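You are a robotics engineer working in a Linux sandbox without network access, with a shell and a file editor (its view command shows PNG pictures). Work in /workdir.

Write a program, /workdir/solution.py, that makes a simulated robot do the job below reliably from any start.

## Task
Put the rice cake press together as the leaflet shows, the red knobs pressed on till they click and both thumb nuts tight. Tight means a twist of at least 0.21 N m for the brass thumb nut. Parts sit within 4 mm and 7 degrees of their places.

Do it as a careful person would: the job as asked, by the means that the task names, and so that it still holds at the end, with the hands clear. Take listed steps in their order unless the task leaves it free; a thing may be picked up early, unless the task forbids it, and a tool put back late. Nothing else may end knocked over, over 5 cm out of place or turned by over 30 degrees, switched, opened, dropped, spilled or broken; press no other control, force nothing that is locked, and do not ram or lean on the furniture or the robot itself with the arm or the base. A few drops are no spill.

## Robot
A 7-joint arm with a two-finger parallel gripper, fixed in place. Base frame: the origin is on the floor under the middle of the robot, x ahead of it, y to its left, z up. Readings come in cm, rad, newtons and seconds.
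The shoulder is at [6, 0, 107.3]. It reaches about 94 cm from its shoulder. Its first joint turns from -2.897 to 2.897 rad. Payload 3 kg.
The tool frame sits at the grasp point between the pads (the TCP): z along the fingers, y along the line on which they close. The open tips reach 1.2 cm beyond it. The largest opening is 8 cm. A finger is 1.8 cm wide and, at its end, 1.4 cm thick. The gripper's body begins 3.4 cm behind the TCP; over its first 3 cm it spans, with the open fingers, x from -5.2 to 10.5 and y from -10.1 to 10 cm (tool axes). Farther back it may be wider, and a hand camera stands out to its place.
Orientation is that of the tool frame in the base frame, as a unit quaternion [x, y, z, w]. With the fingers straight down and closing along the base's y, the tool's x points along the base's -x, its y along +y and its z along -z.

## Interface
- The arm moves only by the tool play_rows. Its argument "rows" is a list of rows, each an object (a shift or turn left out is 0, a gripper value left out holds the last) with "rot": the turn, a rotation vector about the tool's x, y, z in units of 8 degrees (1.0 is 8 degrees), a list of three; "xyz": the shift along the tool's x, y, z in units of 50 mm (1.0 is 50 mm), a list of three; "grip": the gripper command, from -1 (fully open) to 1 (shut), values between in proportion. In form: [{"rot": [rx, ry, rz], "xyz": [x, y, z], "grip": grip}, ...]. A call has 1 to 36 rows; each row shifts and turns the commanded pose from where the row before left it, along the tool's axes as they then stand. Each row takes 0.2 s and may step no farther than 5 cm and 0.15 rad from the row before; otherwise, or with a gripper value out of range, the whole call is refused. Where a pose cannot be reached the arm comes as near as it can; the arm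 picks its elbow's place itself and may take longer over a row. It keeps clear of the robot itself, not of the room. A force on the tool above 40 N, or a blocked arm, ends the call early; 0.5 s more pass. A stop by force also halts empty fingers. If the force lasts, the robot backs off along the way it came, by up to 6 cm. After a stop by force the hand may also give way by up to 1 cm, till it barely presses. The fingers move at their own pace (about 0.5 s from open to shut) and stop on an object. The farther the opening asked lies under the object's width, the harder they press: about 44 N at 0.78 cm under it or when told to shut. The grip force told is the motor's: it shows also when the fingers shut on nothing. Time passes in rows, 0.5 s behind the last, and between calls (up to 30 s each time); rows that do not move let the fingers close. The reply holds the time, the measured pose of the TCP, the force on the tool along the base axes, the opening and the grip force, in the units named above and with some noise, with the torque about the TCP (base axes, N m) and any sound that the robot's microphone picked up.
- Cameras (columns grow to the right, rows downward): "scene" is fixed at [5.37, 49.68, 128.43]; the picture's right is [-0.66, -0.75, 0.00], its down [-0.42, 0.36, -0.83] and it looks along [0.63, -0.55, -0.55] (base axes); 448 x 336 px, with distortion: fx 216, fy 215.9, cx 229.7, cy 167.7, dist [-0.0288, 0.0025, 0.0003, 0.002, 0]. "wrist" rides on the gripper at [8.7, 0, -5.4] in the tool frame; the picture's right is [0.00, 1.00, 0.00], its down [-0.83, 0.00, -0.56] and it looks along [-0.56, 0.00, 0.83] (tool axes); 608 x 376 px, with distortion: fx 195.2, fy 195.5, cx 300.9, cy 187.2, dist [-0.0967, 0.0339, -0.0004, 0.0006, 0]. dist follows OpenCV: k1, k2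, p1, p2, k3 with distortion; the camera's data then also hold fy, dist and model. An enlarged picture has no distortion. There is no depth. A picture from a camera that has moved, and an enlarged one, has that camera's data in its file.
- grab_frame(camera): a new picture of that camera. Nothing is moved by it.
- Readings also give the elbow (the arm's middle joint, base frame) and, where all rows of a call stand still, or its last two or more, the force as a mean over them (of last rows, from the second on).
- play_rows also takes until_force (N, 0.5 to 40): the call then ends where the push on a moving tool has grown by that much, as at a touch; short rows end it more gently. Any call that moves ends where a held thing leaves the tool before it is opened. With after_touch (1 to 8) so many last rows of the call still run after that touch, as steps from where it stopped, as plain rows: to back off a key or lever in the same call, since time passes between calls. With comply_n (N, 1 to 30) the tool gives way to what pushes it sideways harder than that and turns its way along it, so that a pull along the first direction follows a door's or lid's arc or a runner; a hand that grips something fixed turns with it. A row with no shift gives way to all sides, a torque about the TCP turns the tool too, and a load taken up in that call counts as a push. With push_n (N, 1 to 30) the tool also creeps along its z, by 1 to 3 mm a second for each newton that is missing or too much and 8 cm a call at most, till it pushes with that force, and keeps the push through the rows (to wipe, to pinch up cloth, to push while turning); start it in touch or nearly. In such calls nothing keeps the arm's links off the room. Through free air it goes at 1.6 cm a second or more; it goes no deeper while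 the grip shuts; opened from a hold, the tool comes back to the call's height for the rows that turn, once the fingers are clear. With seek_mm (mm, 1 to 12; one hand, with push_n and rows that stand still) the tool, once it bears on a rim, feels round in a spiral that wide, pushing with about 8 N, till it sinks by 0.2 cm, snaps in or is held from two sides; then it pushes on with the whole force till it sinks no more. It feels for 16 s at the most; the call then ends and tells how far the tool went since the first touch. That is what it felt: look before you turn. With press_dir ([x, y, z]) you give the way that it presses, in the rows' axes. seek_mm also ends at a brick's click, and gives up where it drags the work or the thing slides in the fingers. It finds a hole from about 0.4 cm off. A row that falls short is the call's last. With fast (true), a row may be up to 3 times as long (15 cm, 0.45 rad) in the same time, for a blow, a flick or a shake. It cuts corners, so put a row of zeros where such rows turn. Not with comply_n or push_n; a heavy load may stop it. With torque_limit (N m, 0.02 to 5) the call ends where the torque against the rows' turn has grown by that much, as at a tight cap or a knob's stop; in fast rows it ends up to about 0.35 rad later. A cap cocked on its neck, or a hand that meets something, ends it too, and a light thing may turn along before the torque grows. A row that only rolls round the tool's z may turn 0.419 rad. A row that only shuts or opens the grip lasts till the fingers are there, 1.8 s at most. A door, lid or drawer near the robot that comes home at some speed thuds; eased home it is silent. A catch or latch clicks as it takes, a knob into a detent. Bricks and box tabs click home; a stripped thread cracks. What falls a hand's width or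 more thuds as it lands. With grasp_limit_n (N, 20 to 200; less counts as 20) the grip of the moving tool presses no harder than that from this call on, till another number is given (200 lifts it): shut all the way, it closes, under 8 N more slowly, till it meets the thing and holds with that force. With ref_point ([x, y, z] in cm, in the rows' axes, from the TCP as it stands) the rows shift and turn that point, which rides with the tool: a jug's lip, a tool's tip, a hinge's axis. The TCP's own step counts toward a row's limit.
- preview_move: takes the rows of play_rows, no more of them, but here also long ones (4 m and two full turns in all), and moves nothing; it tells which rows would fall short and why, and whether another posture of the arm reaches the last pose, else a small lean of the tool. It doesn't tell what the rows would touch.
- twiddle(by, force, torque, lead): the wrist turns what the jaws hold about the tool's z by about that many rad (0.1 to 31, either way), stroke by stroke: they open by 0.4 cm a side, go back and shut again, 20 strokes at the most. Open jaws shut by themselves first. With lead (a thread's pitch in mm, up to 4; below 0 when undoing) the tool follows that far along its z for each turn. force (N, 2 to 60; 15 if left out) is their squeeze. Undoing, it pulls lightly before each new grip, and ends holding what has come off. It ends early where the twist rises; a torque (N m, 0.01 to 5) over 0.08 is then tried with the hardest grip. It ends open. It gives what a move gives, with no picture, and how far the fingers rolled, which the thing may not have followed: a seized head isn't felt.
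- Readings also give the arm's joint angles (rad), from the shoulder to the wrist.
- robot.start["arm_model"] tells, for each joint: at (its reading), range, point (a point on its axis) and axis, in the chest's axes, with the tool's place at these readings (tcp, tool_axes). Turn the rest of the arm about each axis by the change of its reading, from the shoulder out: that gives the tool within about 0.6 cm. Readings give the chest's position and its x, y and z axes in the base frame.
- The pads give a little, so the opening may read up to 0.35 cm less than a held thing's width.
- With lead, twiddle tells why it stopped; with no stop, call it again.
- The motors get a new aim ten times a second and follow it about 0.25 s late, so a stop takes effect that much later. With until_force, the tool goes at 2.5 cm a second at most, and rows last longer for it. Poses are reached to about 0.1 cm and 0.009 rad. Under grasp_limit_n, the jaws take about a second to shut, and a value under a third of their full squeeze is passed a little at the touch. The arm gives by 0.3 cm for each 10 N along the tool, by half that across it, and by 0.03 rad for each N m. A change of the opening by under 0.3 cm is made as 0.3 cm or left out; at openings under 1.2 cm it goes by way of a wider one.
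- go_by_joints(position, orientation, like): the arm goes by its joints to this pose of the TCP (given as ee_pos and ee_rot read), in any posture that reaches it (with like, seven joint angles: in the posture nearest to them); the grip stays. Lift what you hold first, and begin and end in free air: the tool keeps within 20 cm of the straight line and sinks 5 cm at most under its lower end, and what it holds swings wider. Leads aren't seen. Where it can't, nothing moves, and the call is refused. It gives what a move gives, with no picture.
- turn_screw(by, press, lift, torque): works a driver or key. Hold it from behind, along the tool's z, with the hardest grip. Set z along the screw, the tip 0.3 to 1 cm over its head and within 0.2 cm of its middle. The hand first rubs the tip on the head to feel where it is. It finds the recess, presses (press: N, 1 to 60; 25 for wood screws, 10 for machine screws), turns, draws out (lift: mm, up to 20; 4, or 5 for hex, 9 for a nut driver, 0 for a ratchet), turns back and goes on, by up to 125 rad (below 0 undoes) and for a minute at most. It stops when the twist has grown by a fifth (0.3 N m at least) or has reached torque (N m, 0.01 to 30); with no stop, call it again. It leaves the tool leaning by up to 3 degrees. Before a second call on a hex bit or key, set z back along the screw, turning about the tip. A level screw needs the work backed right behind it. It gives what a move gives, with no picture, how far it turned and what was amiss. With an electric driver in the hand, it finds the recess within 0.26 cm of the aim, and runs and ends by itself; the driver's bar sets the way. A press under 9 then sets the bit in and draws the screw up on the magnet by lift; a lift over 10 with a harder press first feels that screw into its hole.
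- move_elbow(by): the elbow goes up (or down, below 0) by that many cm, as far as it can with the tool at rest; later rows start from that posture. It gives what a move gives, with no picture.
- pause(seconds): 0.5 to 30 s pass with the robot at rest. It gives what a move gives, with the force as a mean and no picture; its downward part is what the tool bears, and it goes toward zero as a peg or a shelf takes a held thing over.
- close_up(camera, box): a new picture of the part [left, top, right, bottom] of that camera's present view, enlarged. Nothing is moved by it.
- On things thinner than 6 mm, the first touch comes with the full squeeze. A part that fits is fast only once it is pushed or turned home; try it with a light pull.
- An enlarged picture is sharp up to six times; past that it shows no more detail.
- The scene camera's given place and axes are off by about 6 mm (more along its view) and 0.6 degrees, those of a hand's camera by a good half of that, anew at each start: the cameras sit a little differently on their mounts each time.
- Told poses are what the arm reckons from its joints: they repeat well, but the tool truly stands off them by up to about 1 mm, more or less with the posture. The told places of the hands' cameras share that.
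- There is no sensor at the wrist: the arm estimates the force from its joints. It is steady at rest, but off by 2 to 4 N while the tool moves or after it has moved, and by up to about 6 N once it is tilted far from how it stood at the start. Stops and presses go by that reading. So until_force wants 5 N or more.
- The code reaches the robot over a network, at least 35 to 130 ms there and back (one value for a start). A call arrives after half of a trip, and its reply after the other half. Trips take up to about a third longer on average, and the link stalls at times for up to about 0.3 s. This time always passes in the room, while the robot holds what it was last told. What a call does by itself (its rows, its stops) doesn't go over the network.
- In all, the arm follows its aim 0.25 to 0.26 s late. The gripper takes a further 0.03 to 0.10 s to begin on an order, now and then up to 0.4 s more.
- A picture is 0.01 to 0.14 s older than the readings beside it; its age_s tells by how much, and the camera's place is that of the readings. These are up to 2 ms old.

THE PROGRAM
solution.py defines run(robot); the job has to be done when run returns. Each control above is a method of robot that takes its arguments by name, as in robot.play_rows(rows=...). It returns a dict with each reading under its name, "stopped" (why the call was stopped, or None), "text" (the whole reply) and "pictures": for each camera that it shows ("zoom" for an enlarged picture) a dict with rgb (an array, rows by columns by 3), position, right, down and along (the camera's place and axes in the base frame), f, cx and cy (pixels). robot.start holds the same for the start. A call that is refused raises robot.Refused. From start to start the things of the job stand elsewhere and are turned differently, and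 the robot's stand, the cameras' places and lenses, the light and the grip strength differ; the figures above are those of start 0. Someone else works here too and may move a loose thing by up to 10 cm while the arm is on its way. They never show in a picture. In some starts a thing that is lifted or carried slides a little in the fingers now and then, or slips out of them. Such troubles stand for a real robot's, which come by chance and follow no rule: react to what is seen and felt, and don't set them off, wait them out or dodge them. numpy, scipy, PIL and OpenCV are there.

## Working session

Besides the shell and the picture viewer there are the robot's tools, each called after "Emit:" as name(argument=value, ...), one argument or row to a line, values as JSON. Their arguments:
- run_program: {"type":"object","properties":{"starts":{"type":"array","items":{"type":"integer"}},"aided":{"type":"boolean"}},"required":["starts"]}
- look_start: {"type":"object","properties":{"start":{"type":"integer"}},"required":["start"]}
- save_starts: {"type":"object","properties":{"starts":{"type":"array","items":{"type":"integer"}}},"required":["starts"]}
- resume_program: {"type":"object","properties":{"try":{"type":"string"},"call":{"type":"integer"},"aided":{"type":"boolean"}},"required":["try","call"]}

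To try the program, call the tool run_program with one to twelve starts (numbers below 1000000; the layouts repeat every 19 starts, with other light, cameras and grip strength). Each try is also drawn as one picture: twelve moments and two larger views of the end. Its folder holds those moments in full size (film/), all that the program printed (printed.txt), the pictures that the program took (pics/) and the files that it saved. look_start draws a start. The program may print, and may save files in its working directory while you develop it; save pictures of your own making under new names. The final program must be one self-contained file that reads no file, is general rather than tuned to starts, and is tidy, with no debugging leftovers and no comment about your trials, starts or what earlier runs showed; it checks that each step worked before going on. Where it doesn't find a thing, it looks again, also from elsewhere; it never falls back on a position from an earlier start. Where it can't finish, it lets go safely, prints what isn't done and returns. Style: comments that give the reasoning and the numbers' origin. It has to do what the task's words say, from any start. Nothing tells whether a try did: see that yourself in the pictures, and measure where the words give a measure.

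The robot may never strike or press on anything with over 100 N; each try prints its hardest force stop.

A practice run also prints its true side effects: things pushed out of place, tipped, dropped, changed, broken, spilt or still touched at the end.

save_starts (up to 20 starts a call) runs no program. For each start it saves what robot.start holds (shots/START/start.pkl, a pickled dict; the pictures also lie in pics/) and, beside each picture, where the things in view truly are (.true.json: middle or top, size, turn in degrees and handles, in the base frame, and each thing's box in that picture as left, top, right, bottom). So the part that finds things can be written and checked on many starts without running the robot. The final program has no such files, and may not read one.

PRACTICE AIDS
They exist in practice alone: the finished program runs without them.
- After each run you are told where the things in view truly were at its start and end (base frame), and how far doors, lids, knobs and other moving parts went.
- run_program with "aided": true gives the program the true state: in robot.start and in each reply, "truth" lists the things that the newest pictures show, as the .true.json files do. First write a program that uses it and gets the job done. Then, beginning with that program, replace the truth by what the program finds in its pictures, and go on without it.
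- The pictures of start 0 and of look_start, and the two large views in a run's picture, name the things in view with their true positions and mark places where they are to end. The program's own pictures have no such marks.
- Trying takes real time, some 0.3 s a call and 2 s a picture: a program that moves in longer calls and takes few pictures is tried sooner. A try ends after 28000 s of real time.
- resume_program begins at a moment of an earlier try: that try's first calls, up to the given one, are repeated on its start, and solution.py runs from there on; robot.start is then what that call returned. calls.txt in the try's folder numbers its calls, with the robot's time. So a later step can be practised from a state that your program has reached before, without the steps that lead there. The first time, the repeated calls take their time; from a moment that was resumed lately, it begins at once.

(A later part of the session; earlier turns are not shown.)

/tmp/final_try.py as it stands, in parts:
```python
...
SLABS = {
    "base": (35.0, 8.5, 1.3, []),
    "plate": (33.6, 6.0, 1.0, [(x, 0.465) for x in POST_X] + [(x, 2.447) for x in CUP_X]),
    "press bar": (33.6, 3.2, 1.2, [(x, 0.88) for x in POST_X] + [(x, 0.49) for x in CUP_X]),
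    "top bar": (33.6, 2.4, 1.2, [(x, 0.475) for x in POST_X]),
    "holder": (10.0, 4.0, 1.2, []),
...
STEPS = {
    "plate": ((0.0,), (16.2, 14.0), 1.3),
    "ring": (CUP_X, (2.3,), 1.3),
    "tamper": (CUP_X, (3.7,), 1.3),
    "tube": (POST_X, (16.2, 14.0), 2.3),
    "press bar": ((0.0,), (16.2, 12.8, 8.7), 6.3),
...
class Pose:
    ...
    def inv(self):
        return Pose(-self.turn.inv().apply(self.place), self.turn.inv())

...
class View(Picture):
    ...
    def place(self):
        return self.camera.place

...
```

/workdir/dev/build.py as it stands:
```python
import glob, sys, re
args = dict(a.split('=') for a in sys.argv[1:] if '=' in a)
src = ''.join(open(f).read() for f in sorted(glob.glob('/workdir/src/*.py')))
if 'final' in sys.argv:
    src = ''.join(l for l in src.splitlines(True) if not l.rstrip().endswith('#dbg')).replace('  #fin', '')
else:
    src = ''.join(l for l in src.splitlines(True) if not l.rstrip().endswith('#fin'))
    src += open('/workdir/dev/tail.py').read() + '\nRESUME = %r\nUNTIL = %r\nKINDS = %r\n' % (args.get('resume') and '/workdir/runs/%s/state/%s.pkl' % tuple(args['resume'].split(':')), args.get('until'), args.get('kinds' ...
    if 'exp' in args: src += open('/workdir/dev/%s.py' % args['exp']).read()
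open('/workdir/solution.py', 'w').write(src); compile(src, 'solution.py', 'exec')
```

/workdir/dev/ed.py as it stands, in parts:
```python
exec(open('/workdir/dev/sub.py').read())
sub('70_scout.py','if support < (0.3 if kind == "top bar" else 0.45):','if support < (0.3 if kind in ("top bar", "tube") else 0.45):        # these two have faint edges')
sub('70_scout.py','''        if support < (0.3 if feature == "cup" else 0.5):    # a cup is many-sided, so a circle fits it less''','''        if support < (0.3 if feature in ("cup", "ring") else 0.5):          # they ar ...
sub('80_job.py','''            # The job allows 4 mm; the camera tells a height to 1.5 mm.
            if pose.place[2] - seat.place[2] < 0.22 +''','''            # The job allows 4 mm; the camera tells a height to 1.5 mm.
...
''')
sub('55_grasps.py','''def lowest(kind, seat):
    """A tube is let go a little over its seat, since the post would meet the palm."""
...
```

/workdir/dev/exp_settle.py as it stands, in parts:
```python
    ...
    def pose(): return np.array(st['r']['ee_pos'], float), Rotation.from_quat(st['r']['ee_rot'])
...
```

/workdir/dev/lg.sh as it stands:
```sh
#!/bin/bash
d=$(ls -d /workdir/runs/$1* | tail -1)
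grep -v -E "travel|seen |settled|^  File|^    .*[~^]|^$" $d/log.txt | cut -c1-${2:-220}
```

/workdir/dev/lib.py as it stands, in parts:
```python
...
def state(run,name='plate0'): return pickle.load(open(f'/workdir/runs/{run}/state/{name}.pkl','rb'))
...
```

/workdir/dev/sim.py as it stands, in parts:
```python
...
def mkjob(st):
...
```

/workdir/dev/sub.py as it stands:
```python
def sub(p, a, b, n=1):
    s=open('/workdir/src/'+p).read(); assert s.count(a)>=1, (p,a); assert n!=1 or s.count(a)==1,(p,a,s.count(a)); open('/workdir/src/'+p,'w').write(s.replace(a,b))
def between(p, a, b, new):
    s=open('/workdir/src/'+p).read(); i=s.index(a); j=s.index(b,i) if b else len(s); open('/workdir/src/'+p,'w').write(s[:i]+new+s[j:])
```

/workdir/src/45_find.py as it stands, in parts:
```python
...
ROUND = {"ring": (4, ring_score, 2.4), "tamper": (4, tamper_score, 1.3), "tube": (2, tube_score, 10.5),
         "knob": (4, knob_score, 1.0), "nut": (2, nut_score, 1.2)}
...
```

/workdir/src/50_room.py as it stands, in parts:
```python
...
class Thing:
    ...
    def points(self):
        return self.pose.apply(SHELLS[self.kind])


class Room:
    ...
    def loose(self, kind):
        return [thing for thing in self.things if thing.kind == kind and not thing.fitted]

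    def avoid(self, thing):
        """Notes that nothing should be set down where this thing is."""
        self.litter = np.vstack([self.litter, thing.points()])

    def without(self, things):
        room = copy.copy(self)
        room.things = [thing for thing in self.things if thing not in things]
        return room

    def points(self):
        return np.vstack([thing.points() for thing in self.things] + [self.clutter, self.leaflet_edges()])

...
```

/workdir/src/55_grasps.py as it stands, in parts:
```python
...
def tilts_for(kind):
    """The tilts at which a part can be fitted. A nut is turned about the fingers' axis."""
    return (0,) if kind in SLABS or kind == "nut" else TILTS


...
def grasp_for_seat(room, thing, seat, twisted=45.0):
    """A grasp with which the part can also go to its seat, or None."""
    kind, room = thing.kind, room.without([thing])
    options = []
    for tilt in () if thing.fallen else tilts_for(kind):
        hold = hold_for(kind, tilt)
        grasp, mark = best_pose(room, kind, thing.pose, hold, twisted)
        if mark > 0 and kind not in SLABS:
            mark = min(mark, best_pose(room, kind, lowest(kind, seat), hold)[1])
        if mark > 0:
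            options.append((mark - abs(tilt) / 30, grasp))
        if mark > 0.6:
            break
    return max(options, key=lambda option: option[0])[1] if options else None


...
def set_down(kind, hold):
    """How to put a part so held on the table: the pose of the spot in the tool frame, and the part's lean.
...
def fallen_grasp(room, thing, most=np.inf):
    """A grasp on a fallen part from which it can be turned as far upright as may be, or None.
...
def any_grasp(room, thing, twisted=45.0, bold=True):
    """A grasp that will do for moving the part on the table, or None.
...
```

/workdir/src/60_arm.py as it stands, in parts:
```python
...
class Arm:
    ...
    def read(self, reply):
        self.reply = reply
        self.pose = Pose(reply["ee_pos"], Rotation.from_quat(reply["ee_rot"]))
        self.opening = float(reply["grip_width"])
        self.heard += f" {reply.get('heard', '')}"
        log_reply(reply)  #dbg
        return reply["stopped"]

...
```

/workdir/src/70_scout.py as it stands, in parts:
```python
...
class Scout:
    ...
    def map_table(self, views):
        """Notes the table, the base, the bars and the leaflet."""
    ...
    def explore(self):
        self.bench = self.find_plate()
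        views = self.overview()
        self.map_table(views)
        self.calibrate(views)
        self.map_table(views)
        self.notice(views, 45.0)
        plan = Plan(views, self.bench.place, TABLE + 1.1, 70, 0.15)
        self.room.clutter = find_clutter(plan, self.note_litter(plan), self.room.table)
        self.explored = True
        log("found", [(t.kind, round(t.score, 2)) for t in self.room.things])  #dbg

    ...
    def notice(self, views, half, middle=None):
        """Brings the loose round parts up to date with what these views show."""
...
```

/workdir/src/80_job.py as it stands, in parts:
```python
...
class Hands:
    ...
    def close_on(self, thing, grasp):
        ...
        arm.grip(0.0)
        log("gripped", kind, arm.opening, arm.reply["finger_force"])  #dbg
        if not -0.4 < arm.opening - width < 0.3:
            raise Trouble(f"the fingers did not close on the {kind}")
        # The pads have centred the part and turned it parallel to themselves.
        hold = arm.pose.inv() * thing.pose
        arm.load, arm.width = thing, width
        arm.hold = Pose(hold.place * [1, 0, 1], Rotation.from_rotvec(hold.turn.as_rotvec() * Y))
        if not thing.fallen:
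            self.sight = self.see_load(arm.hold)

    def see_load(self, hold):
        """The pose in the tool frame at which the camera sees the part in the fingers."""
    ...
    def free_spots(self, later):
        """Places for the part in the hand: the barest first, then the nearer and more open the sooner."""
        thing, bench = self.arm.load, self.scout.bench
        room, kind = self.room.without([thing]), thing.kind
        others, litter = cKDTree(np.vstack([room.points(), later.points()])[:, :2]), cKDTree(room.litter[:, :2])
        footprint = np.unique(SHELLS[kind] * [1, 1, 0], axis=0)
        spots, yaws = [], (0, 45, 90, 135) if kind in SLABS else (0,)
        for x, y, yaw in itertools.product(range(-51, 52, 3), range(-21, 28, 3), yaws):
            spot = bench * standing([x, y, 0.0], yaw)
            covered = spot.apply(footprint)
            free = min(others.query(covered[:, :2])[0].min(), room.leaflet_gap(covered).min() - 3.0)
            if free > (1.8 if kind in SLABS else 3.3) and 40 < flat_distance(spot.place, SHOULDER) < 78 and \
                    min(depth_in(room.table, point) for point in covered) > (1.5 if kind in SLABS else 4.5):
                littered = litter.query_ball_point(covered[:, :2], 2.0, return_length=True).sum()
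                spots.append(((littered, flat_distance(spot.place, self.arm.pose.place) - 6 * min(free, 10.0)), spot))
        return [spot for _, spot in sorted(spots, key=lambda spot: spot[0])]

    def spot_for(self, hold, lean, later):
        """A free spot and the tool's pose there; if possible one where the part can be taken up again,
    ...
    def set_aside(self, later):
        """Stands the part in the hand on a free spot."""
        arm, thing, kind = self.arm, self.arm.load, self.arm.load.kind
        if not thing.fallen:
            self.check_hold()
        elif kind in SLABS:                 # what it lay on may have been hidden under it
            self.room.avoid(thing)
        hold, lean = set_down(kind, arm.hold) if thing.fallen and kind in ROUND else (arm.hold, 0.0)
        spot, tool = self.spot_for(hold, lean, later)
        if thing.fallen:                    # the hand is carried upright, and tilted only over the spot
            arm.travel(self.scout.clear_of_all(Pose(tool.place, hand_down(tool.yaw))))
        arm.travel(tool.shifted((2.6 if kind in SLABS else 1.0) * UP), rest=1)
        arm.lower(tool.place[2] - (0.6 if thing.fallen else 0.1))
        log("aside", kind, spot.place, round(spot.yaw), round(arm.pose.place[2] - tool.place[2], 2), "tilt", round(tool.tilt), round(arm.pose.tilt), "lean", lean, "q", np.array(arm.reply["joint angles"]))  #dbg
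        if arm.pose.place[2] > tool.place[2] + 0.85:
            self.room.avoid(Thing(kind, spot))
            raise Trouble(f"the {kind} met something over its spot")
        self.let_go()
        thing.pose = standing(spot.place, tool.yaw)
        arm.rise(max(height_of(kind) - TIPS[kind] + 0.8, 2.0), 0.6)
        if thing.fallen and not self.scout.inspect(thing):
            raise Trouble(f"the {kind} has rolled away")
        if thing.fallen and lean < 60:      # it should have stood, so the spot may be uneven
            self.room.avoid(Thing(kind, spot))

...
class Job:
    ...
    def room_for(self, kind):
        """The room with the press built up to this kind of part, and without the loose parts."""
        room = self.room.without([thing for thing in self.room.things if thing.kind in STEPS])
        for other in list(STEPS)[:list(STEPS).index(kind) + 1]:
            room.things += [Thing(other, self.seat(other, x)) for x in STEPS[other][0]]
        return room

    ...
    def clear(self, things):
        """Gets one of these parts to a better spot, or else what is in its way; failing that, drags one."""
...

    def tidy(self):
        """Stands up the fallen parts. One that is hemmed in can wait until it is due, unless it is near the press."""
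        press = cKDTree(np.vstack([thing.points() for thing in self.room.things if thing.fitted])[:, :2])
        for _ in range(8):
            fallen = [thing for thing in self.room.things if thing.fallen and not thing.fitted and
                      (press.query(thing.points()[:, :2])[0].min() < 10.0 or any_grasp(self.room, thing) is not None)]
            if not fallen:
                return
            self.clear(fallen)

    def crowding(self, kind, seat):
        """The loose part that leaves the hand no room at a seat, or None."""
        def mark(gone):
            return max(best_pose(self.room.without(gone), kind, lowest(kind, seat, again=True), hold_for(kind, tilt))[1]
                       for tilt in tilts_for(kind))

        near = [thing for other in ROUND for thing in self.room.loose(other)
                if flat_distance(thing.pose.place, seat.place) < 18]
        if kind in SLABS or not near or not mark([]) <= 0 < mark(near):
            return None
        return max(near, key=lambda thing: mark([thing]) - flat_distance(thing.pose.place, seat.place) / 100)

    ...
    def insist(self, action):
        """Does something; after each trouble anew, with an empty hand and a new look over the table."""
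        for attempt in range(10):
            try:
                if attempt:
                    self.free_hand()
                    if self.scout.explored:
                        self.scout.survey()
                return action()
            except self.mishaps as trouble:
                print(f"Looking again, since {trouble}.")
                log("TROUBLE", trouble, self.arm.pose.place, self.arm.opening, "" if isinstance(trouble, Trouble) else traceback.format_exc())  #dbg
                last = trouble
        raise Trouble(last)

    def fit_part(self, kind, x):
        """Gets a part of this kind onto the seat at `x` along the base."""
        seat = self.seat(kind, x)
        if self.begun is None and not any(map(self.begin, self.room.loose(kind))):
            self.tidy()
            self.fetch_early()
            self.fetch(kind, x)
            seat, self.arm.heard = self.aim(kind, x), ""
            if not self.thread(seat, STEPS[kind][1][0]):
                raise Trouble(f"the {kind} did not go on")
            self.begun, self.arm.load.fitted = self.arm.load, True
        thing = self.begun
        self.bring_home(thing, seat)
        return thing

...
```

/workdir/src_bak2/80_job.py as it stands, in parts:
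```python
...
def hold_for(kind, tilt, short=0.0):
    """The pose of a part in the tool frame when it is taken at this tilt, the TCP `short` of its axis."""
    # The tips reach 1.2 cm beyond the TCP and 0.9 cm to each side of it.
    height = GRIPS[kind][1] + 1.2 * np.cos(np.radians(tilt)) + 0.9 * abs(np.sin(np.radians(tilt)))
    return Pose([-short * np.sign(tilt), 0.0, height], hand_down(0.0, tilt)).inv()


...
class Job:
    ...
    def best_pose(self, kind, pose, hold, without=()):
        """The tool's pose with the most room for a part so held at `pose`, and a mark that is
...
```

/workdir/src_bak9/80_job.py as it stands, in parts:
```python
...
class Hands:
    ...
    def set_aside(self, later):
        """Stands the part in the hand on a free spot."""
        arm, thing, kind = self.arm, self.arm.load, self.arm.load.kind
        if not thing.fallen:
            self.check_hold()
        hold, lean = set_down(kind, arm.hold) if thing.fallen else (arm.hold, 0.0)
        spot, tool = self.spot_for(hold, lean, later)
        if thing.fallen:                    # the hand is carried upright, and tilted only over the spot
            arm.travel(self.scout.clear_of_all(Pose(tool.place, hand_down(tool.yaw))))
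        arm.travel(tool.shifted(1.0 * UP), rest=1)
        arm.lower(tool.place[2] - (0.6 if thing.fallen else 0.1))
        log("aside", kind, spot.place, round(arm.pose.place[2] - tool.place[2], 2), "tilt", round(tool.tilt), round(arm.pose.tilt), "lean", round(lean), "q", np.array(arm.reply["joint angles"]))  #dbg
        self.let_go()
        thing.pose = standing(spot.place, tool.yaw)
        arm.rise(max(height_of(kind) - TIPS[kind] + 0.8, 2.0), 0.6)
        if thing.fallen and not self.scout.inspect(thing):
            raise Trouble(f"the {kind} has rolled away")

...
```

```bash
cd /workdir; cat > /tmp/ed5.py <<'E'
exec(open('/workdir/dev/sub.py').read())
sub('80_job.py','itertools.product(range(-51, 52, 3), range(-21, 28, 3), yaws)','itertools.product(range(-51, 52, 3), np.arange(-21, 28, 1.5), yaws)')
sub('80_job.py','''            if free > (1.8 if kind in SLABS else 3.3) and''','''            if free > (0.5 if kind in SLABS else 3.3) and''')
sub('80_job.py','for attempt in range(10):','for attempt in range(15):')
sub('70_scout.py','''        self.map_table(views)
        self.notice(views, 45.0)
''','''        self.map_table(views)
        self.bench = self.room.loose("plate")[0].pose
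        self.notice(views, 45.0)
''')
E
python3 /tmp/ed5.py; cat > dev/c3.py <<'E'
from sim import *
for r in [d.split('/')[-1] for d in sorted(glob.glob('/workdir/runs/054_*')+glob.glob('/workdir/runs/049_*'))]:
    st=state(r); job=mkjob(st); arm=job.arm; th=job.room.loose('plate')[0]; job.scout.bench=th.pose
    arm.load=th; arm.hold=hold_for('plate',0); arm.pose=th.pose*arm.hold.inv()
    t0=time.time(); later=job.room_for('plate'); n=len(job.hands.free_spots(later)); t1=time.time()-t0
    try:
        spot,tool=job.hands.spot_for(arm.hold,0,later); rel=th.pose.inv()*spot
        print(r,n,rel.place[:2].round(1),round(rel.yaw),round(best_pose(job.room.without([th]),'plate',spot,arm.hold)[1],2),round(t1,1),round(time.time()-t0-t1,1))
    except Trouble as e: print(r,n,e)
E
cd dev; python3 c3.py
```

```text
049_start19 7 [0. 0.] 0 1.5 1.5 1.6
049_start20 29 [0. 0.] 0 1.5 1.5 1.5
049_start22 11 [0. 0.] 0 1.5 1.5 1.4
049_start26 27 [0. 0.] 0 1.5 1.4 1.4
049_start27 10 [0. 0.] 0 1.5 1.5 1.5
049_start28 6 [0. 0.] 0 1.5 1.5 1.3
049_start29 36 [0. 0.] 0 0.75 1.6 1.6
049_start31 22 [0. 0.] 0 1.5 1.3 1.5
049_start32 60 [0. 0.] 0 1.5 1.3 1.1
049_start34 29 [0. 0.] 0 1.5 0.9 1.0
049_start35 28 [0. 0.] 0 1.5 1.0 1.0
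049_start37 33 [-0.   1.5] 0 1.5 0.9 1.0
054_start21 41 [0. 0.] 0 1.5 1.0 1.0
054_start23 8 [0. 0.] 0 1.5 1.0 1.0
054_start24 12 [0. 0.] 0 1.5 1.0 1.1
054_start25 26 [0. 0.] 0 1.5 1.0 1.1
054_start30 22 [-3.   1.5] 0 1.5 1.0 1.0
054_start33 80 [0. 0.] 0 1.5 1.6 1.6
054_start36 22 [0.  1.5] 0 1.5 1.4 1.5
054_start38 9 [0. 0.] 0 1.5 1.5 1.5
054_start39 32 [0. 0.] 0 1.5 1.5 1.6
054_start41 11 [0. 0.] 0 1.5 1.3 0.9
054_start46 10 [0. 0.] 0 1.5 1.0 0.9
054_start47 6 [0. 0.] 0 1.5 0.9 1.0
```

```bash
cd /workdir; cat > /tmp/ed6.py <<'E'
exec(open('/workdir/dev/sub.py').read())
sub('55_grasps.py','''    kind, room = thing.kind, room.without([thing])
    options = []
    for tilt in () if thing.fallen else tilts_for(kind):
''','''    if thing.fallen:                        # a bar is held alike however it lies; a round part has to stand first
        return fallen_grasp(room, thing) if thing.kind in SLABS else None
    kind, room = thing.kind, room.without([thing])
    options = []
    for tilt in tilts_for(kind):
''')
sub('80_job.py','''        if not thing.fallen:
            self.sight = self.see_load(arm.hold)
''','''        thing.fallen = thing.fallen and kind in ROUND
        if not thing.fallen:
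            self.sight = self.see_load(arm.hold)
''')
sub('80_job.py','''        elif kind in SLABS:                 # what it lay on may have been hidden under it
            self.room.avoid(thing)
        hold, lean = set_down(kind, arm.hold) if thing.fallen and kind in ROUND else (arm.hold, 0.0)
''','''        hold, lean = set_down(kind, arm.hold) if thing.fallen else (arm.hold, 0.0)
''')
between('80_job.py','    def tidy(self):','    def crowding(self','''    def tidy(self, due):
        """Stands up the fallen parts, but for a bar that is `due`. One that is hemmed in can wait for its turn,
        unless it is near the press."""
        press = cKDTree(np.vstack([thing.points() for thing in self.room.things if thing.fitted])[:, :2])
        for _ in range(8):
            fallen = [thing for kind in STEPS if kind in ROUND or kind != due for thing in self.room.loose(kind)
                      if thing.fallen and (press.query(thing.points()[:, :2])[0].min() < 10.0
                                           or any_grasp(self.room, thing) is not None)]
            if not fallen:
                return
            self.clear(fallen)

''')
sub('80_job.py','            self.tidy()\n','            self.tidy(kind)\n')
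E
python3 /tmp/ed6.py; grep -n "def fit_upright" -A22 src/40_fit.py; grep -n "tidy" dev/*.py | head
```

```text
179:def fit_upright(view, kind, pose, low, high):
180-    """Fits a part that may have slid along its upright by `low` to `high`; a bar may also lean along its length."""
181-    shifts = np.outer(np.arange(low, high, 0.05), pose.axis(2))
182-    if kind not in SLABS:
183-        return fit([view], kind, pose, (1, 2), shifts)
184-    leans = np.array([0.0, -3.0, 3.0, -7.0, 7.0])
185-    fits = [fit([view], kind, pose * leaning(lean), (1, 2, 4), shifts) for lean in leans]
186-    return fits[int(np.argmax([support for _, support in fits] - 0.03 * np.abs(leans) ** 0.5))]
187-
188-
189-def calibrate(views, mount, plate):
190-    """Finds how the camera sits on the hand from pictures of the resting plate taken all round it.
191-
192-    Returns the mount, the plate's pose and the support of the worst picture.
193-    """
194-    basis = np.eye(6)[[0, 1, 5]]
195-
196-    def placed(x):
197-        for view in views:
198-            view.camera = view.tool * mount.nudged(x[:6])
199-        return plate.nudged(x[6:] @ basis)
200-
201-    for reach in (1.4, 0.7, 0.3, 0.15, 0.08):
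```

```bash
cd /workdir; python3 dev/build.py exp=e9 until=ring0
```

```text
(no output)
```

Emit:
run_program(
  starts=[41,37,32,36,25,33,22,28,31,35],
)

```text
start 41: the program ran to its end; ended at 319 s after 147 calls; force stops 0; side effects: none; picture: runs/060_start41/film.png
truly, at the start (base frame, cm): press base middle [70.6, 8.0, 81.1], turned -93.0 degrees; green mould plate middle [60.4, 3.0, 73.5], turned -89.0 degrees; yellow press bar middle [52.7, 9.4, 73.6], turned -94.0 degrees; wooden top bar middle [44.5, 6.9, 73.6], turned -88.0 degrees; steel mould ring middle [49.7, 32.4, 74.2], turned 19.0 degrees; white tamper middle [45.4, -14.9, 76.7], turned -135.0 degrees; steel mould ring middle [67.9, 48.9, 74.2], turned -85.0 degrees; white tamper middle [59.3, -33.1, 76.7], turned -10.0 degrees; steel mould ring middle [44.5, 48.3, 74.2], turned 48.0 degrees; white tamper middle [74.5, -28.0, 76.7], turned 173.0 degrees; steel mould ring middle [58.0, 51.9, 74.2], turned -58.0 degrees; white tamper middle [52.0, -32.4, 76.7], turned -159.0 degrees; guide tube middle [63.8, 40.7, 79.4], turned -97.0 degrees; guide tube middle [63.0, 34.8, 79.4], turned -97.0 degrees; red knob middle [79.1, 6.8, 73.9], turned 51.0 degrees; red knob middle [61.2, -17.7, 73.9], turned -168.0 degrees
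truly, at the end (base frame, cm): press base middle [70.6, 8.0, 81.1], turned -93.0 degrees; green mould plate middle [70.6, 8.0, 74.8], turned -92.0 degrees; yellow press bar middle [52.7, 9.4, 73.6], turned -94.0 degrees; wooden top bar middle [44.5, 6.9, 73.6], turned -88.0 degrees; steel mould ring middle [49.7, 32.4, 74.2], turned 19.0 degrees; white tamper middle [45.4, -14.9, 76.7], turned -135.0 degrees; steel mould ring middle [67.9, 48.9, 74.2], turned -85.0 degrees; white tamper middle [59.3, -33.1, 76.7], turned -10.0 degrees; steel mould ring middle [44.5, 48.3, 74.2], turned 48.0 degrees; white tamper middle [74.5, -28.0, 76.7], turned 173.0 degrees; steel mould ring middle [58.0, 51.9, 74.2], turned -58.0 degrees; white tamper middle [52.0, -32.4, 76.7], turned -159.0 degrees; guide tube middle [63.8, 40.7, 79.4], turned -97.0 degrees; guide tube middle [63.0, 34.8, 79.4], turned -97.0 degrees; red knob middle [72.0, 33.1, 73.9], turned 166.0 degrees; red knob middle [61.2, -17.7, 73.9], turned -168.0 degrees
Looking again, since the plate slipped out.
Looking again, since the plate slipped out.

start 37: the program ran to its end; ended at 230 s after 111 calls; force stops 0; side effects: none; picture: runs/060_start37/film.png
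truly, at the start (base frame, cm): press base middle [42.7, 53.1, 81.1], turned -38.0 degrees; green mould plate middle [34.1, 42.8, 73.5], turned -46.0 degrees; yellow press bar middle [36.1, 31.2, 73.6], turned -46.0 degrees; wooden top bar middle [21.9, 36.0, 73.6], turned -46.0 degrees; steel mould ring middle [4.8, 50.8, 74.2], turned -164.0 degrees; white tamper middle [43.8, 12.0, 76.7], turned 50.0 degrees; steel mould ring middle [6.5, 63.1, 74.2], turned -102.0 degrees; white tamper middle [48.4, 27.2, 76.7], turned 121.0 degrees; steel mould ring middle [9.5, 79.5, 74.2], turned 64.0 degrees; white tamper middle [61.5, 14.9, 76.7], turned -83.0 degrees; steel mould ring middle [-1.4, 59.0, 74.2], turned -135.0 degrees; white tamper middle [68.3, 33.6, 76.7], turned 109.0 degrees; guide tube middle [21.9, 76.5, 79.4], turned -47.0 degrees; guide tube middle [26.0, 72.1, 79.4], turned -47.0 degrees; red knob middle [83.1, 28.8, 73.9], turned 86.0 degrees; red knob middle [78.9, 38.1, 73.9], turned 115.0 degrees
truly, at the end (base frame, cm): press base middle [42.7, 53.1, 81.1], turned -38.0 degrees; green mould plate middle [42.8, 53.1, 74.8], turned -38.0 degrees; yellow press bar middle [36.1, 31.2, 73.6], turned -46.0 degrees; wooden top bar middle [21.9, 36.0, 73.6], turned -46.0 degrees; steel mould ring middle [4.8, 50.8, 74.2], turned -164.0 degrees; white tamper middle [43.8, 12.0, 76.7], turned 50.0 degrees; steel mould ring middle [6.5, 63.1, 74.2], turned -102.0 degrees; white tamper middle [48.4, 27.2, 76.7], turned 121.0 degrees; steel mould ring middle [9.5, 79.5, 74.2], turned 64.0 degrees; white tamper middle [61.5, 14.9, 76.7], turned -83.0 degrees; steel mould ring middle [-1.4, 59.0, 74.2], turned -135.0 degrees; white tamper middle [68.3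, 33.6, 76.7], turned 109.0 degrees; guide tube middle [21.9, 76.5, 79.4], turned -47.0 degrees; guide tube middle [26.0, 72.1, 79.4], turned -47.0 degrees; red knob middle [83.1, 28.8, 73.9], turned 86.0 degrees; red knob middle [78.9, 38.1, 73.9], turned 115.0 degrees
Looking again, since the plate slipped out.
Looking again, since the plate slipped out.

start 32: the program ran to its end; ended at 1079 s after 398 calls; force stops 0; side effects: none; picture: runs/060_start32/film.png
truly, at the start (base frame, cm): press base middle [45.3, 38.5, 81.1], turned -42.0 degrees; green mould plate middle [38.7, 29.7, 73.5], turned -48.0 degrees; yellow press bar middle [33.4, 24.9, 73.6], turned -45.0 degrees; wooden top bar middle [28.8, 20.9, 73.6], turned -49.0 degrees; steel mould ring middle [12.3, 37.7, 74.2], turned -161.0 degrees; white tamper middle [52.3, 12.7, 76.7], turned 137.0 degrees; steel mould ring middle [3.1, 46.6, 74.2], turned -162.0 degrees; white tamper middle [64.9, 18.2, 76.7], turned 81.0 degrees; steel mould ring middle [10.1, 54.5, 74.2], turned 140.0 degrees; white tamper middle [59.0, 3.9, 76.7], turned -40.0 degrees; steel mould ring middle [18.4, 49.2, 74.2], turned -15.0 degrees; white tamper middle [70.6, 9.2, 76.7], turned 52.0 degrees; guide tube middle [22.3, 58.6, 79.4], turned -13.0 degrees; guide tube middle [28.1, 57.2, 79.4], turned -13.0 degrees; red knob middle [54.3, 6.8, 73.9], turned -149.0 degrees; red knob middle [56.1, 19.0, 73.9], turned 107.0 degrees
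truly, at the end (base frame, cm): 
Looking again, since the plate slipped out.
Looking again, since the plate slipped out.
Looking again, since the hand cannot get at any plate.
Looking again, since the hand cannot get at any plate.

start 36: the program ran to its end; ended at 379 s after 186 calls; force stops 0; side effects: none; picture: runs/060_start36/film.png
truly, at the start (base frame, cm): press base middle [73.2, 5.0, 81.1], turned -93.0 degrees; green mould plate middle [60.2, 6.8, 73.5], turned -95.0 degrees; yellow press bar middle [51.7, 4.6, 73.6], turned -87.0 degrees; wooden top bar middle [44.0, 4.8, 73.6], turned -89.0 degrees; steel mould ring middle [54.9, 44.9, 74.2], turned -86.0 degrees; white tamper middle [58.6, -22.1, 76.7], turned 100.0 degrees; steel mould ring middle [50.8, 27.4, 74.2], turned -146.0 degrees; white tamper middle [68.5, -24.8, 76.7], turned -141.0 degrees; steel mould ring middle [86.7, 32.7, 74.2], turned -52.0 degrees; white tamper middle [53.1, -29.1, 76.7], turned -58.0 degrees; steel mould ring middle [64.2, 29.1, 74.2], turned -166.0 degrees; white tamper middle [81.8, -24.8, 76.7], turned 68.0 degrees; guide tube middle [74.3, 37.9, 79.4], turned -102.0 degrees; guide tube middle [73.1, 32.1, 79.4], turned -102.0 degrees; red knob middle [67.3, -16.9, 73.9], turned 147.0 degrees; red knob middle [41.7, -15.8, 73.9], turned -128.0 degrees
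truly, at the end (base frame, cm): press base middle [73.2, 5.0, 81.1], turned -93.0 degrees; green mould plate middle [73.2, 5.0, 74.8], turned 87.0 degrees; yellow press bar middle [51.7, 4.6, 73.6], turned -87.0 degrees; wooden top bar middle [44.0, 4.8, 73.6], turned -89.0 degrees; steel mould ring middle [54.9, 44.9, 74.2], turned -86.0 degrees; white tamper middle [58.6, -22.1, 76.7], turned 100.0 degrees; steel mould ring middle [50.8, 27.4, 74.2], turned -146.0 degrees; white tamper middle [68.5, -24.8, 76.7], turned -141.0 degrees; steel mould ring middle [86.7, 32.7, 74.2], turned -52.0 degrees; white tamper middle [53.1, -29.1, 76.7], turned -58.0 degrees; steel mould ring middle [64.2, 29.1, 74.2], turned -166.0 degrees; white tamper middle [81.8, -24.8, 76.7], turned 68.0 degrees; guide tube middle [74.3, 37.9, 79.4], turned -102.0 degrees; guide tube middle [73.1, 32.1, 79.4], turned -102.0 degrees; red knob middle [67.3, -16.9, 73.9], turned 147.0 degrees; red knob middle [41.7, -15.8, 73.9], turned -128.0 degrees
Looking again, since the plate slipped out.
Looking again, since the plate slipped out.

start 25: the program ran to its end; ended at 349 s after 160 calls; force stops 0; side effects: none; picture: runs/060_start25/film.png
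truly, at the start (base frame, cm): press base middle [50.9, 48.1, 81.1], turned -49.0 degrees; green mould plate middle [44.7, 38.5, 73.5], turned -45.0 degrees; yellow press bar middle [41.5, 31.5, 73.6], turned -42.0 degrees; wooden top bar middle [35.3, 29.4, 73.6], turned -47.0 degrees; steel mould ring middle [11.8, 57.6, 74.2], turned 66.0 degrees; white tamper middle [54.8, 12.8, 76.7], turned -50.0 degrees; steel mould ring middle [18.6, 44.0, 74.2], turned 179.0 degrees; white tamper middle [70.5, 5.3, 76.7], turned 43.0 degrees; steel mould ring middle [31.3, 64.9, 74.2], turned -27.0 degrees; white tamper middle [59.3, 5.2, 76.7], turned -65.0 degrees; steel mould ring middle [24.2, 59.6, 74.2], turned 23.0 degrees; white tamper middle [70.5, 27.0, 76.7], turned 135.0 degrees; guide tube middle [34.7, 76.7, 79.4], turned -36.0 degrees; guide tube middle [39.5, 73.1, 79.4], turned -36.0 degrees; red knob middle [64.7, 47.1, 73.9], turned -108.0 degrees; red knob middle [65.4, 23.1, 73.9], turned -110.0 degrees
truly, at the end (base frame, cm): press base middle [50.9, 48.1, 81.1], turned -49.0 degrees; green mould plate middle [50.9, 48.1, 74.8], turned 131.0 degrees; yellow press bar middle [41.5, 31.5, 73.6], turned -42.0 degrees; wooden top bar middle [35.3, 29.4, 73.6], turned -47.0 degrees; steel mould ring middle [11.8, 57.6, 74.2], turned 66.0 degrees; white tamper middle [54.8, 12.8, 76.7], turned -50.0 degrees; steel mould ring middle [18.6, 44.0, 74.2], turned 179.0 degrees; white tamper middle [70.5, 5.3, 76.7], turned 43.0 degrees; steel mould ring middle [31.3, 64.9, 74.2], turned -27.0 degrees; white tamper middle [59.3, 5.2, 76.7], turned -65.0 degrees; steel mould ring middle [24.2, 59.5, 74.2], turned 24.0 degrees; white tamper middle [70.5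, 27.0, 76.7], turned 135.0 degrees; guide tube middle [39.5, 73.1, 79.4], turned -36.0 degrees; red knob middle [77.4, 16.0, 73.9], turned -142.0 degrees; red knob middle [65.4, 23.1, 73.9], turned -110.0 degrees; red knob middle [85.1, 34.3, 73.9], turned 102.0 degrees
Looking again, since the plate slipped out.
Looking again, since the plate slipped out.

start 33: the program ran to its end; ended at 116 s after 58 calls; force stops 0; side effects: none; picture: runs/060_start33/film.png
truly, at the start (base frame, cm): press base middle [60.9, 29.7, 81.1], turned -43.0 degrees; green mould plate middle [52.8, 24.1, 73.5], turned -46.0 degrees; yellow press bar middle [51.7, 14.1, 73.6], turned -50.0 degrees; wooden top bar middle [33.7, 21.1, 73.6], turned -46.0 degrees; steel mould ring middle [43.0, 68.3, 74.2], turned -30.0 degrees; white tamper middle [66.4, -2.5, 76.7], turned 51.0 degrees; steel mould ring middle [30.5, 44.8, 74.2], turned -124.0 degrees; white tamper middle [87.1, 4.2, 76.7], turned 140.0 degrees; steel mould ring middle [36.6, 39.9, 74.2], turned -42.0 degrees; white tamper middle [87.8, 13.2, 76.7], turned -110.0 degrees; steel mould ring middle [13.9, 48.0, 74.2], turned 99.0 degrees; white tamper middle [79.3, 8.0, 76.7], turned 119.0 degrees; guide tube middle [40.9, 54.6, 79.4], turned -42.0 degrees; guide tube middle [45.4, 50.6, 79.4], turned -42.0 degrees; red knob middle [82.4, 18.2, 73.9], turned 68.0 degrees; red knob middle [57.9, -2.1, 73.9], turned 175.0 degrees
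truly, at the end (base frame, cm): press base middle [60.8, 29.7, 81.1], turned -43.0 degrees; green mould plate middle [60.8, 29.8, 74.8], turned -43.0 degrees; yellow press bar middle [51.7, 14.1, 73.6], turned -50.0 degrees; wooden top bar middle [33.7, 21.1, 73.6], turned -46.0 degrees; steel mould ring middle [43.0, 68.3, 74.2], turned -30.0 degrees; white tamper middle [66.4, -2.5, 76.7], turned 51.0 degrees; steel mould ring middle [30.5, 44.8, 74.2], turned -124.0 degrees; steel mould ring middle [36.6, 39.9, 74.2], turned -42.0 degrees; steel mould ring middle [13.9, 48.0, 74.2], turned 99.0 degrees; white tamper middle [79.3, 8.0, 76.7], turned 119.0 degrees; guide tube middle [40.9, 54.6, 79.4], turned -42.0 degrees; guide tube middle [45.4, 50.6, 79.4], turned -42.0 degrees; red knob middle [82.4, 18.2, 73.9], turned 68.0 degrees; red knob middle [57.9, -2.1, 73.9], turned 175.0 degrees; brass thumb nut middle [24.4, 40.3, 73.8], turned -91.0 degrees; brass thumb nut middle [51.5, 55.0, 73.8], turned -46.0 degrees

start 22: the program ran to its end; ended at 422 s after 180 calls; force stops 0; side effects: none; picture: runs/060_start22/film.png
truly, at the start (base frame, cm): press base middle [70.6, 8.0, 81.1], turned -93.0 degrees; green mould plate middle [60.4, 3.0, 73.5], turned -89.0 degrees; yellow press bar middle [52.7, 9.4, 73.6], turned -94.0 degrees; wooden top bar middle [44.5, 6.9, 73.6], turned -88.0 degrees; steel mould ring middle [49.7, 32.4, 74.2], turned 19.0 degrees; white tamper middle [45.4, -14.9, 76.7], turned -135.0 degrees; steel mould ring middle [67.9, 48.9, 74.2], turned -85.0 degrees; white tamper middle [59.3, -33.1, 76.7], turned -10.0 degrees; steel mould ring middle [44.5, 48.3, 74.2], turned 48.0 degrees; white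 tamper middle [74.5, -28.0, 76.7], turned 173.0 degrees; steel mould ring middle [58.0, 51.9, 74.2], turned -58.0 degrees; white tamper middle [52.0, -32.4, 76.7], turned -159.0 degrees; guide tube middle [63.8, 40.7, 79.4], turned -97.0 degrees; guide tube middle [63.0, 34.8, 79.4], turned -97.0 degrees; red knob middle [79.1, 6.8, 73.9], turned 51.0 degrees; red knob middle [61.2, -17.7, 73.9], turned -168.0 degrees
truly, at the end (base frame, cm): press base middle [70.6, 8.0, 81.1], turned -93.0 degrees; green mould plate middle [70.6, 8.0, 74.8], turned -93.0 degrees; yellow press bar middle [52.7, 9.4, 73.6], turned -94.0 degrees; wooden top bar middle [44.5, 6.9, 73.6], turned -88.0 degrees; steel mould ring middle [49.7, 32.4, 74.2], turned 19.0 degrees; white tamper middle [45.4, -14.9, 76.7], turned -135.0 degrees; white tamper middle [59.3, -33.1, 76.7], turned -10.0 degrees; steel mould ring middle [44.5, 48.3, 74.2], turned 48.0 degrees; white tamper middle [74.5, -28.0, 76.7], turned 173.0 degrees; steel mould ring middle [58.0, 51.9, 74.2], turned -58.0 degrees; white tamper middle [52.0, -32.4, 76.7], turned -159.0 degrees; guide tube middle [63.8, 40.7, 79.4], turned -97.0 degrees; guide tube middle [63.0, 34.8, 79.4], turned -97.0 degrees; red knob middle [67.2, -28.6, 73.9], turned 36.0 degrees; red knob middle [69.8, -19.4, 73.9], turned 154.0 degrees; red knob middle [73.7, -13.0, 73.9], turned -14.0 degrees
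Looking again, since the plate slipped out.
Looking again, since the plate slipped out.

start 28: the program ran to its end; ended at 590 s after 249 calls; force stops 0; side effects: none; picture: runs/060_start28/film.png
truly, at the start (base frame, cm): press base middle [53.5, 53.5, 81.1], turned -45.0 degrees; green mould plate middle [49.7, 43.4, 73.5], turned -47.0 degrees; yellow press bar middle [43.7, 37.9, 73.6], turned -41.0 degrees; wooden top bar middle [38.6, 31.7, 73.6], turned -45.0 degrees; steel mould ring middle [16.6, 75.5, 74.2], turned 118.0 degrees; white tamper middle [67.0, 27.9, 76.7], turned -89.0 degrees; steel mould ring middle [18.0, 64.0, 74.2], turned 146.0 degrees; white tamper middle [59.8, 16.2, 76.7], turned 24.0 degrees; steel mould ring middle [35.1, 59.1, 74.2], turned 116.0 degrees; white tamper middle [74.6, 31.8, 76.7], turned -117.0 degrees; steel mould ring middle [24.0, 52.4, 74.2], turned -34.0 degrees; white tamper middle [80.9, 45.8, 76.7], turned 2.0 degrees; guide tube middle [32.2, 80.7, 79.4], turned -23.0 degrees; guide tube middle [37.7, 78.3, 79.4], turned -23.0 degrees; red knob middle [70.1, 20.7, 73.9], turned 150.0 degrees; red knob middle [76.2, 24.7, 73.9], turned 39.0 degrees
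truly, at the end (base frame, cm): press base middle [53.5, 53.6, 81.1], turned -45.0 degrees; green mould plate middle [53.5, 53.6, 74.8], turned -45.0 degrees; yellow press bar middle [43.8, 37.7, 73.6], turned -40.0 degrees; wooden top bar middle [38.6, 31.7, 73.6], turned -45.0 degrees; steel mould ring middle [16.6, 75.5, 74.2], turned 118.0 degrees; white tamper middle [67.0, 27.9, 76.7], turned -89.0 degrees; steel mould ring middle [18.0, 64.0, 74.2], turned 146.0 degrees; white tamper middle [59.8, 16.2, 76.7], turned 24.0 degrees; steel mould ring middle [28.3, 49.1, 74.2], turned 114.0 degrees; white tamper middle [74.6, 31.8, 76.7], turned -117.0 degrees; steel mould ring middle [23.3, 50.3, 74.2], turned -32.0 degrees; white tamper middle [80.9, 45.8, 76.7], turned 2.0 degrees; guide tube middle [32.2, 80.7, 79.4], turned -23.0 degrees; guide tube middle [37.7, 78.3, 79.4], turned -23.0 degrees; red knob middle [70.1, 20.7, 73.9], turned 150.0 degrees; red knob middle [76.2, 24.7, 73.9], turned 39.0 degrees
Looking again, since the plate slipped out.
Looking again, since the plate slipped out.

start 31: the program ran to its end; ended at 323 s after 148 calls; force stops 0; side effects: none; picture: runs/060_start31/film.png
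truly, at the start (base frame, cm): press base middle [67.2, 8.3, 81.1], turned -101.0 degrees; green mould plate middle [54.0, 9.0, 73.5], turned -90.0 degrees; yellow press bar middle [45.4, 8.0, 73.6], turned -91.0 degrees; wooden top bar middle [38.8, 5.6, 73.6], turned -88.0 degrees; steel mould ring middle [39.7, 30.7, 74.2], turned 162.0 degrees; white tamper middle [64.0, -14.4, 76.7], turned 53.0 degrees; steel mould ring middle [48.4, 30.7, 74.2], turned -91.0 degrees; white tamper middle [52.6, -30.1, 76.7], turned 113.0 degrees; steel mould ring middle [40.6, 47.9, 74.2], turned 87.0 degrees; white tamper middle [46.5, -13.7, 76.7], turned 123.0 degrees; steel mould ring middle [49.7, 44.3, 74.2], turned -11.0 degrees; white tamper middle [63.3, -27.3, 76.7], turned 173.0 degrees; guide tube middle [61.7, 38.8, 79.4], turned -99.0 degrees; guide tube middle [60.8, 32.9, 79.4], turned -99.0 degrees; red knob middle [72.1, -18.2, 73.9], turned 146.0 degrees; red knob middle [52.8, -22.8, 73.9], turned -126.0 degrees
truly, at the end (base frame, cm): press base middle [67.2, 8.3, 81.1], turned -101.0 degrees; green mould plate middle [67.3, 8.3, 74.8], turned -101.0 degrees; yellow press bar middle [45.4, 8.0, 73.6], turned -91.0 degrees; wooden top bar middle [38.8, 5.6, 73.6], turned -88.0 degrees; steel mould ring middle [39.7, 30.7, 74.2], turned 162.0 degrees; white tamper middle [64.0, -14.4, 76.7], turned 53.0 degrees; steel mould ring middle [48.4, 30.7, 74.2], turned -91.0 degrees; white tamper middle [52.6, -30.1, 76.7], turned 113.0 degrees; steel mould ring middle [40.6, 47.9, 74.2], turned 87.0 degrees; white tamper middle [46.5, -13.7, 76.7], turned 123.0 degrees; steel mould ring middle [49.7, 44.3, 74.2], turned -11.0 degrees; white tamper middle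 [63.3, -27.3, 76.7], turned 173.0 degrees; guide tube middle [61.7, 38.8, 79.4], turned -99.0 degrees; guide tube middle [60.8, 32.9, 79.4], turned -99.0 degrees; red knob middle [52.8, -22.8, 73.9], turned -126.0 degrees; red knob middle [43.2, -23.9, 73.9], turned -87.0 degrees
Looking again, since the plate slipped out.
Looking again, since the plate slipped out.

start 35: the program ran to its end; ended at 237 s after 113 calls; force stops 0; side effects: none; picture: runs/060_start35/film.png
truly, at the start (base frame, cm): press base middle [47.0, 43.6, 81.1], turned -44.0 degrees; green mould plate middle [41.0, 35.0, 73.5], turned 134.0 degrees; yellow press bar middle [34.9, 29.8, 73.6], turned -48.0 degrees; wooden top bar middle [22.6, 31.7, 73.6], turned -47.0 degrees; steel mould ring middle [4.8, 67.1, 74.2], turned -131.0 degrees; white tamper middle [75.3, 29.0, 76.7], turned 136.0 degrees; steel mould ring middle [10.2, 57.6, 74.2], turned -146.0 degrees; white tamper middle [61.6, 8.1, 76.7], turned -149.0 degrees; steel mould ring middle [16.6, 70.6, 74.2], turned 123.0 degrees; white tamper middle [66.4, 24.7, 76.7], turned 151.0 degrees; steel mould ring middle [36.7, 78.1, 74.2], turned -152.0 degrees; white tamper middle [70.4, 15.0, 76.7], turned -38.0 degrees; guide tube middle [27.4, 69.0, 79.4], turned -48.0 degrees; guide tube middle [31.4, 64.6, 79.4], turned -48.0 degrees; red knob middle [64.7, 38.4, 73.9], turned -11.0 degrees; red knob middle [52.3, 51.4, 73.9], turned -178.0 degrees
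truly, at the end (base frame, cm): press base middle [47.0, 43.6, 81.1], turned -44.0 degrees; green mould plate middle [47.1, 43.6, 74.8], turned 136.0 degrees; yellow press bar middle [34.9, 29.8, 73.6], turned -48.0 degrees; wooden top bar middle [22.6, 31.7, 73.6], turned -47.0 degrees; steel mould ring middle [4.8, 67.1, 74.2], turned -131.0 degrees; steel mould ring middle [10.2, 57.6, 74.2], turned -146.0 degrees; steel mould ring middle [16.6, 70.6, 74.2], turned 123.0 degrees; steel mould ring middle [36.7, 78.1, 74.2], turned -152.0 degrees; guide tube middle [27.4, 69.0, 79.4], turned -48.0 degrees; guide tube middle [31.4, 64.6, 79.4], turned -48.0 degrees; red knob middle [52.3, 51.4, 73.9], turned -178.0 degrees; red knob middle [48.4, 13.5, 73.9], turned -127.0 degrees; red knob middle [59.0, 48.8, 73.9], turned -65.0 degrees; brass thumb nut middle [37.7, 67.8, 73.8], turned 42.0 degrees; brass thumb nut middle [21.4, 59.5, 73.8], turned -146.0 degrees; leaflet middle [67.9, 60.2, 86.3], turned -44.0 degrees
Looking again, since the plate slipped out.
Looking again, since the plate slipped out.
```

```bash
cd /workdir; dev/lg.sh 060_start32 170 | grep -E "SABOT|TROUBLE|aside|inspect|CLEAR|DRAG|TOPPLE|grasp|gripped|STIR|after|=====|DONE" | head -90; for s in 41 37 36 25 22 28 31 35; do echo "$s: $(dev/lg.sh 060_start$s | grep -cE DRAG) drags, $(dev/lg.sh 060_start$s | grep -cE STIR) stirs, $(dev/lg.sh 060_start$s | grep -cE 'aside plate') asides"; done
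```

```text
  22    38 ===== plate0
  24    52 grasp knob 12 0 56.8
  29    60 gripped knob 2.06 43.3
  34    69 aside knob [78.49 21.35 73.  ] -48 0.01 tilt 0 0 lean 0.0 q [ 0.39  1.13 -0.16  1.14  0.19  0.88 -0.32]
  38    84 grasp nut -7 -8 59.4
  43    95 gripped nut 2.7 43.7
  48   104 aside nut [21.85 75.3  73.  ] -48 -0.01 tilt -8 -8 lean 0.0 q [ 1.39  1.19 -0.07  1.01  0.25  0.98  1.31]
  52   111 grasp plate -90 0 37.4
  57   121 gripped plate 5.94 42.7
  60   126 SABOTAGE plate [48.49 23.24 87.33] roll 2 on base [12.82 -9.12 14.33]
  63   129 TROUBLE the plate slipped out [48.41 23.25 89.31] 0.0 
  82   171 inspect tamper [50.9 11.4 76.7] 0.0 -> [50.89 11.3  76.77] lean 0 0.94
  90   193 inspect knob [60.  20.9 74. ] 0.0 -> [60.12 20.79 74.  ] lean 1 0.84
  98   211 inspect plate [48.6 23.4 73.5] 0.0 -> [48.64 23.3  74.21] lean 8 0.94
  98   211 CLEAR plate None None
 101   240 DRAG plate [-3.   5.2  0. ] [-2.77  5.24 -0.91] 8
 110   251 inspect plate [46.5 26.9 74.2] 0.0 -> [46.82 26.63 73.53] lean 0 0.91
 110   251 CLEAR plate None None
 113   280 DRAG plate [-5.8   1.55  0.  ] [-5.76  1.67  0.01] 0
 124   297 inspect plate [42.8 27.7 73.5] 0.0 -> [41.12 28.26 73.52] lean 0 0.92
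 126   312 grasp plate -82 0 38.3
 131   321 gripped plate 5.94 42.7
 134   326 SABOTAGE plate [52.54 19.13 91.92] roll 3 on base [18.58 -9.45 18.92]
 137   330 TROUBLE the plate slipped out [52.51 19.14 93.86] 0.0 
 156   373 inspect knob [60.1 20.8 74. ] 0.0 -> [60.1  20.84 73.98] lean 3 0.62
 164   390 inspect plate [55.9 22.  73.5] 0.0 -> [55.94 21.98 74.66] lean 19 0.97
 164   390 CLEAR plate None None
 167   418 DRAG plate [-6.  0.  0.] [-6.17 -0.13 -1.54] 15
 176   430 inspect plate [51.7 22.  74.7] 0.0 -> [55.52 22.06 74.62] lean 19 0.99
 176   430 CLEAR plate None None
 179   453 DRAG plate [-1.93  0.52  0.  ] [-1.98  0.5  -0.43] 21
 188   466 inspect plate [54.2 22.4 74.6] 0.0 -> [55.46 22.14 74.57] lean 20 0.98
 188   466 CLEAR plate None None
 191   494 DRAG plate [-5.8  -1.55  0.  ] [-5.62 -1.45 -1.48] 8
 200   506 inspect plate [51.4 21.  74.6] 0.0 -> [55.04 21.95 74.52] lean 21 0.99
 200   506 CLEAR plate None None
 203   529 DRAG plate [-1.41  1.41  0.  ] [-1.24  1.56  0.42] 15
 212   540 inspect plate [54.  22.9 74.5] 0.0 -> [53.82 23.27 74.51] lean 21 0.97
 212   540 CLEAR plate None None
 215   570 DRAG plate [-6.  0.  0.] [-5.79  0.15 -1.19] 21
 224   582 inspect plate [49.6 23.3 74.5] 0.0 -> [53.74 23.29 74.52] lean 21 0.99
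 224   582 CLEAR plate None None
 227   608 DRAG plate [-1.93  0.52  0.  ] [-1.99  0.58 -0.12] 21
 236   621 inspect plate [52.4 23.7 74.5] 0.0 -> [53.42 23.36 74.53] lean 21 0.98
 236   621 TROUBLE the hand cannot get at any plate [38.21 31.94 93.18] 8.0 
 256   674 inspect knob [60.1 20.8 74. ] 0.0 -> [57.52 22.46 73.99] lean 6 0.6
 264   691 inspect plate [53.5 23.3 73.5] 0.0 -> [53.42 23.36 74.49] lean 20 0.97
 264   691 CLEAR plate None None
 267   721 DRAG plate [-5.8   1.55  0.  ] [-5.62  1.5  -1.16] 21
 276   734 inspect plate [49.4 24.4 74.5] 0.0 -> [52.91 23.56 74.53] lean 21 0.99
 276   734 CLEAR plate None None
 279   758 DRAG plate [ 0.52 -1.93  0.  ] [ 0.54 -1.91  0.02] 15
 288   769 inspect plate [53.3 22.2 74.5] 0.0 -> [53.19 22.99 74.56] lean 21 0.98
 288   769 CLEAR plate None None
 293   797 DRAG plate [ 3.  -5.2  0. ] [ 2.92 -5.11 -1.03] -22
 302   810 inspect plate [55.3 19.4 74.6] 0.0 -> [53.71 22.47 74.55] lean 21 0.96
 302   810 CLEAR plate None None
 305   834 DRAG plate [-1.41 -1.41  0.  ] [-1.46 -1.41 -0.47] -15
 314   845 inspect plate [52.7 21.5 74.5] 0.0 -> [53.68 22.41 74.53] lean 21 0.98
 314   845 CLEAR plate None None
 317   874 DRAG plate [-4.24 -4.24  0.  ] [-4.3  -4.11 -1.12] -15
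 327   894 inspect plate [50.7 19.4 74.5] 0.0 -> [52.38 20.95 73.52] lean 0 0.97
 327   894 CLEAR plate None None
 330   921 DRAG plate [-5.2  3.   0. ] [-5.17  2.9   0.  ] 0
 339   933 inspect plate [48.7 23.  73.5] 0.0 -> [47.32 23.87 73.54] lean 0 0.93
 339   933 TROUBLE the hand cannot get at any plate [34.35 31.05 92.19] 7.97 
 351   965 CLEAR plate None None
 357  1001 DRAG plate [-4.24  4.24  0.  ] [-4.35  4.25  0.02] 0
 366  1013 inspect plate [44.3 26.9 73.5] 0.0 -> [43.06 28.02 73.56] lean 0 0.93
 368  1031 grasp plate -80 0 39.6
 372  1040 gripped plate 5.94 43.1
 397  1077 after plate [ 0.   -0.04 -0.05] 0.81 -0.7
 398  1078 ===== ring0
41: 1 drags, 1 stirs, 0 asides
37: 0 drags, 0 stirs, 0 asides
36: 0 drags, 0 stirs, 0 asides
25: 1 drags, 0 stirs, 0 asides
22: 3 drags, 0 stirs, 0 asides
28: 4 drags, 1 stirs, 0 asides
31: 2 drags, 0 stirs, 0 asides
35: 0 drags, 0 stirs, 0 asides
```

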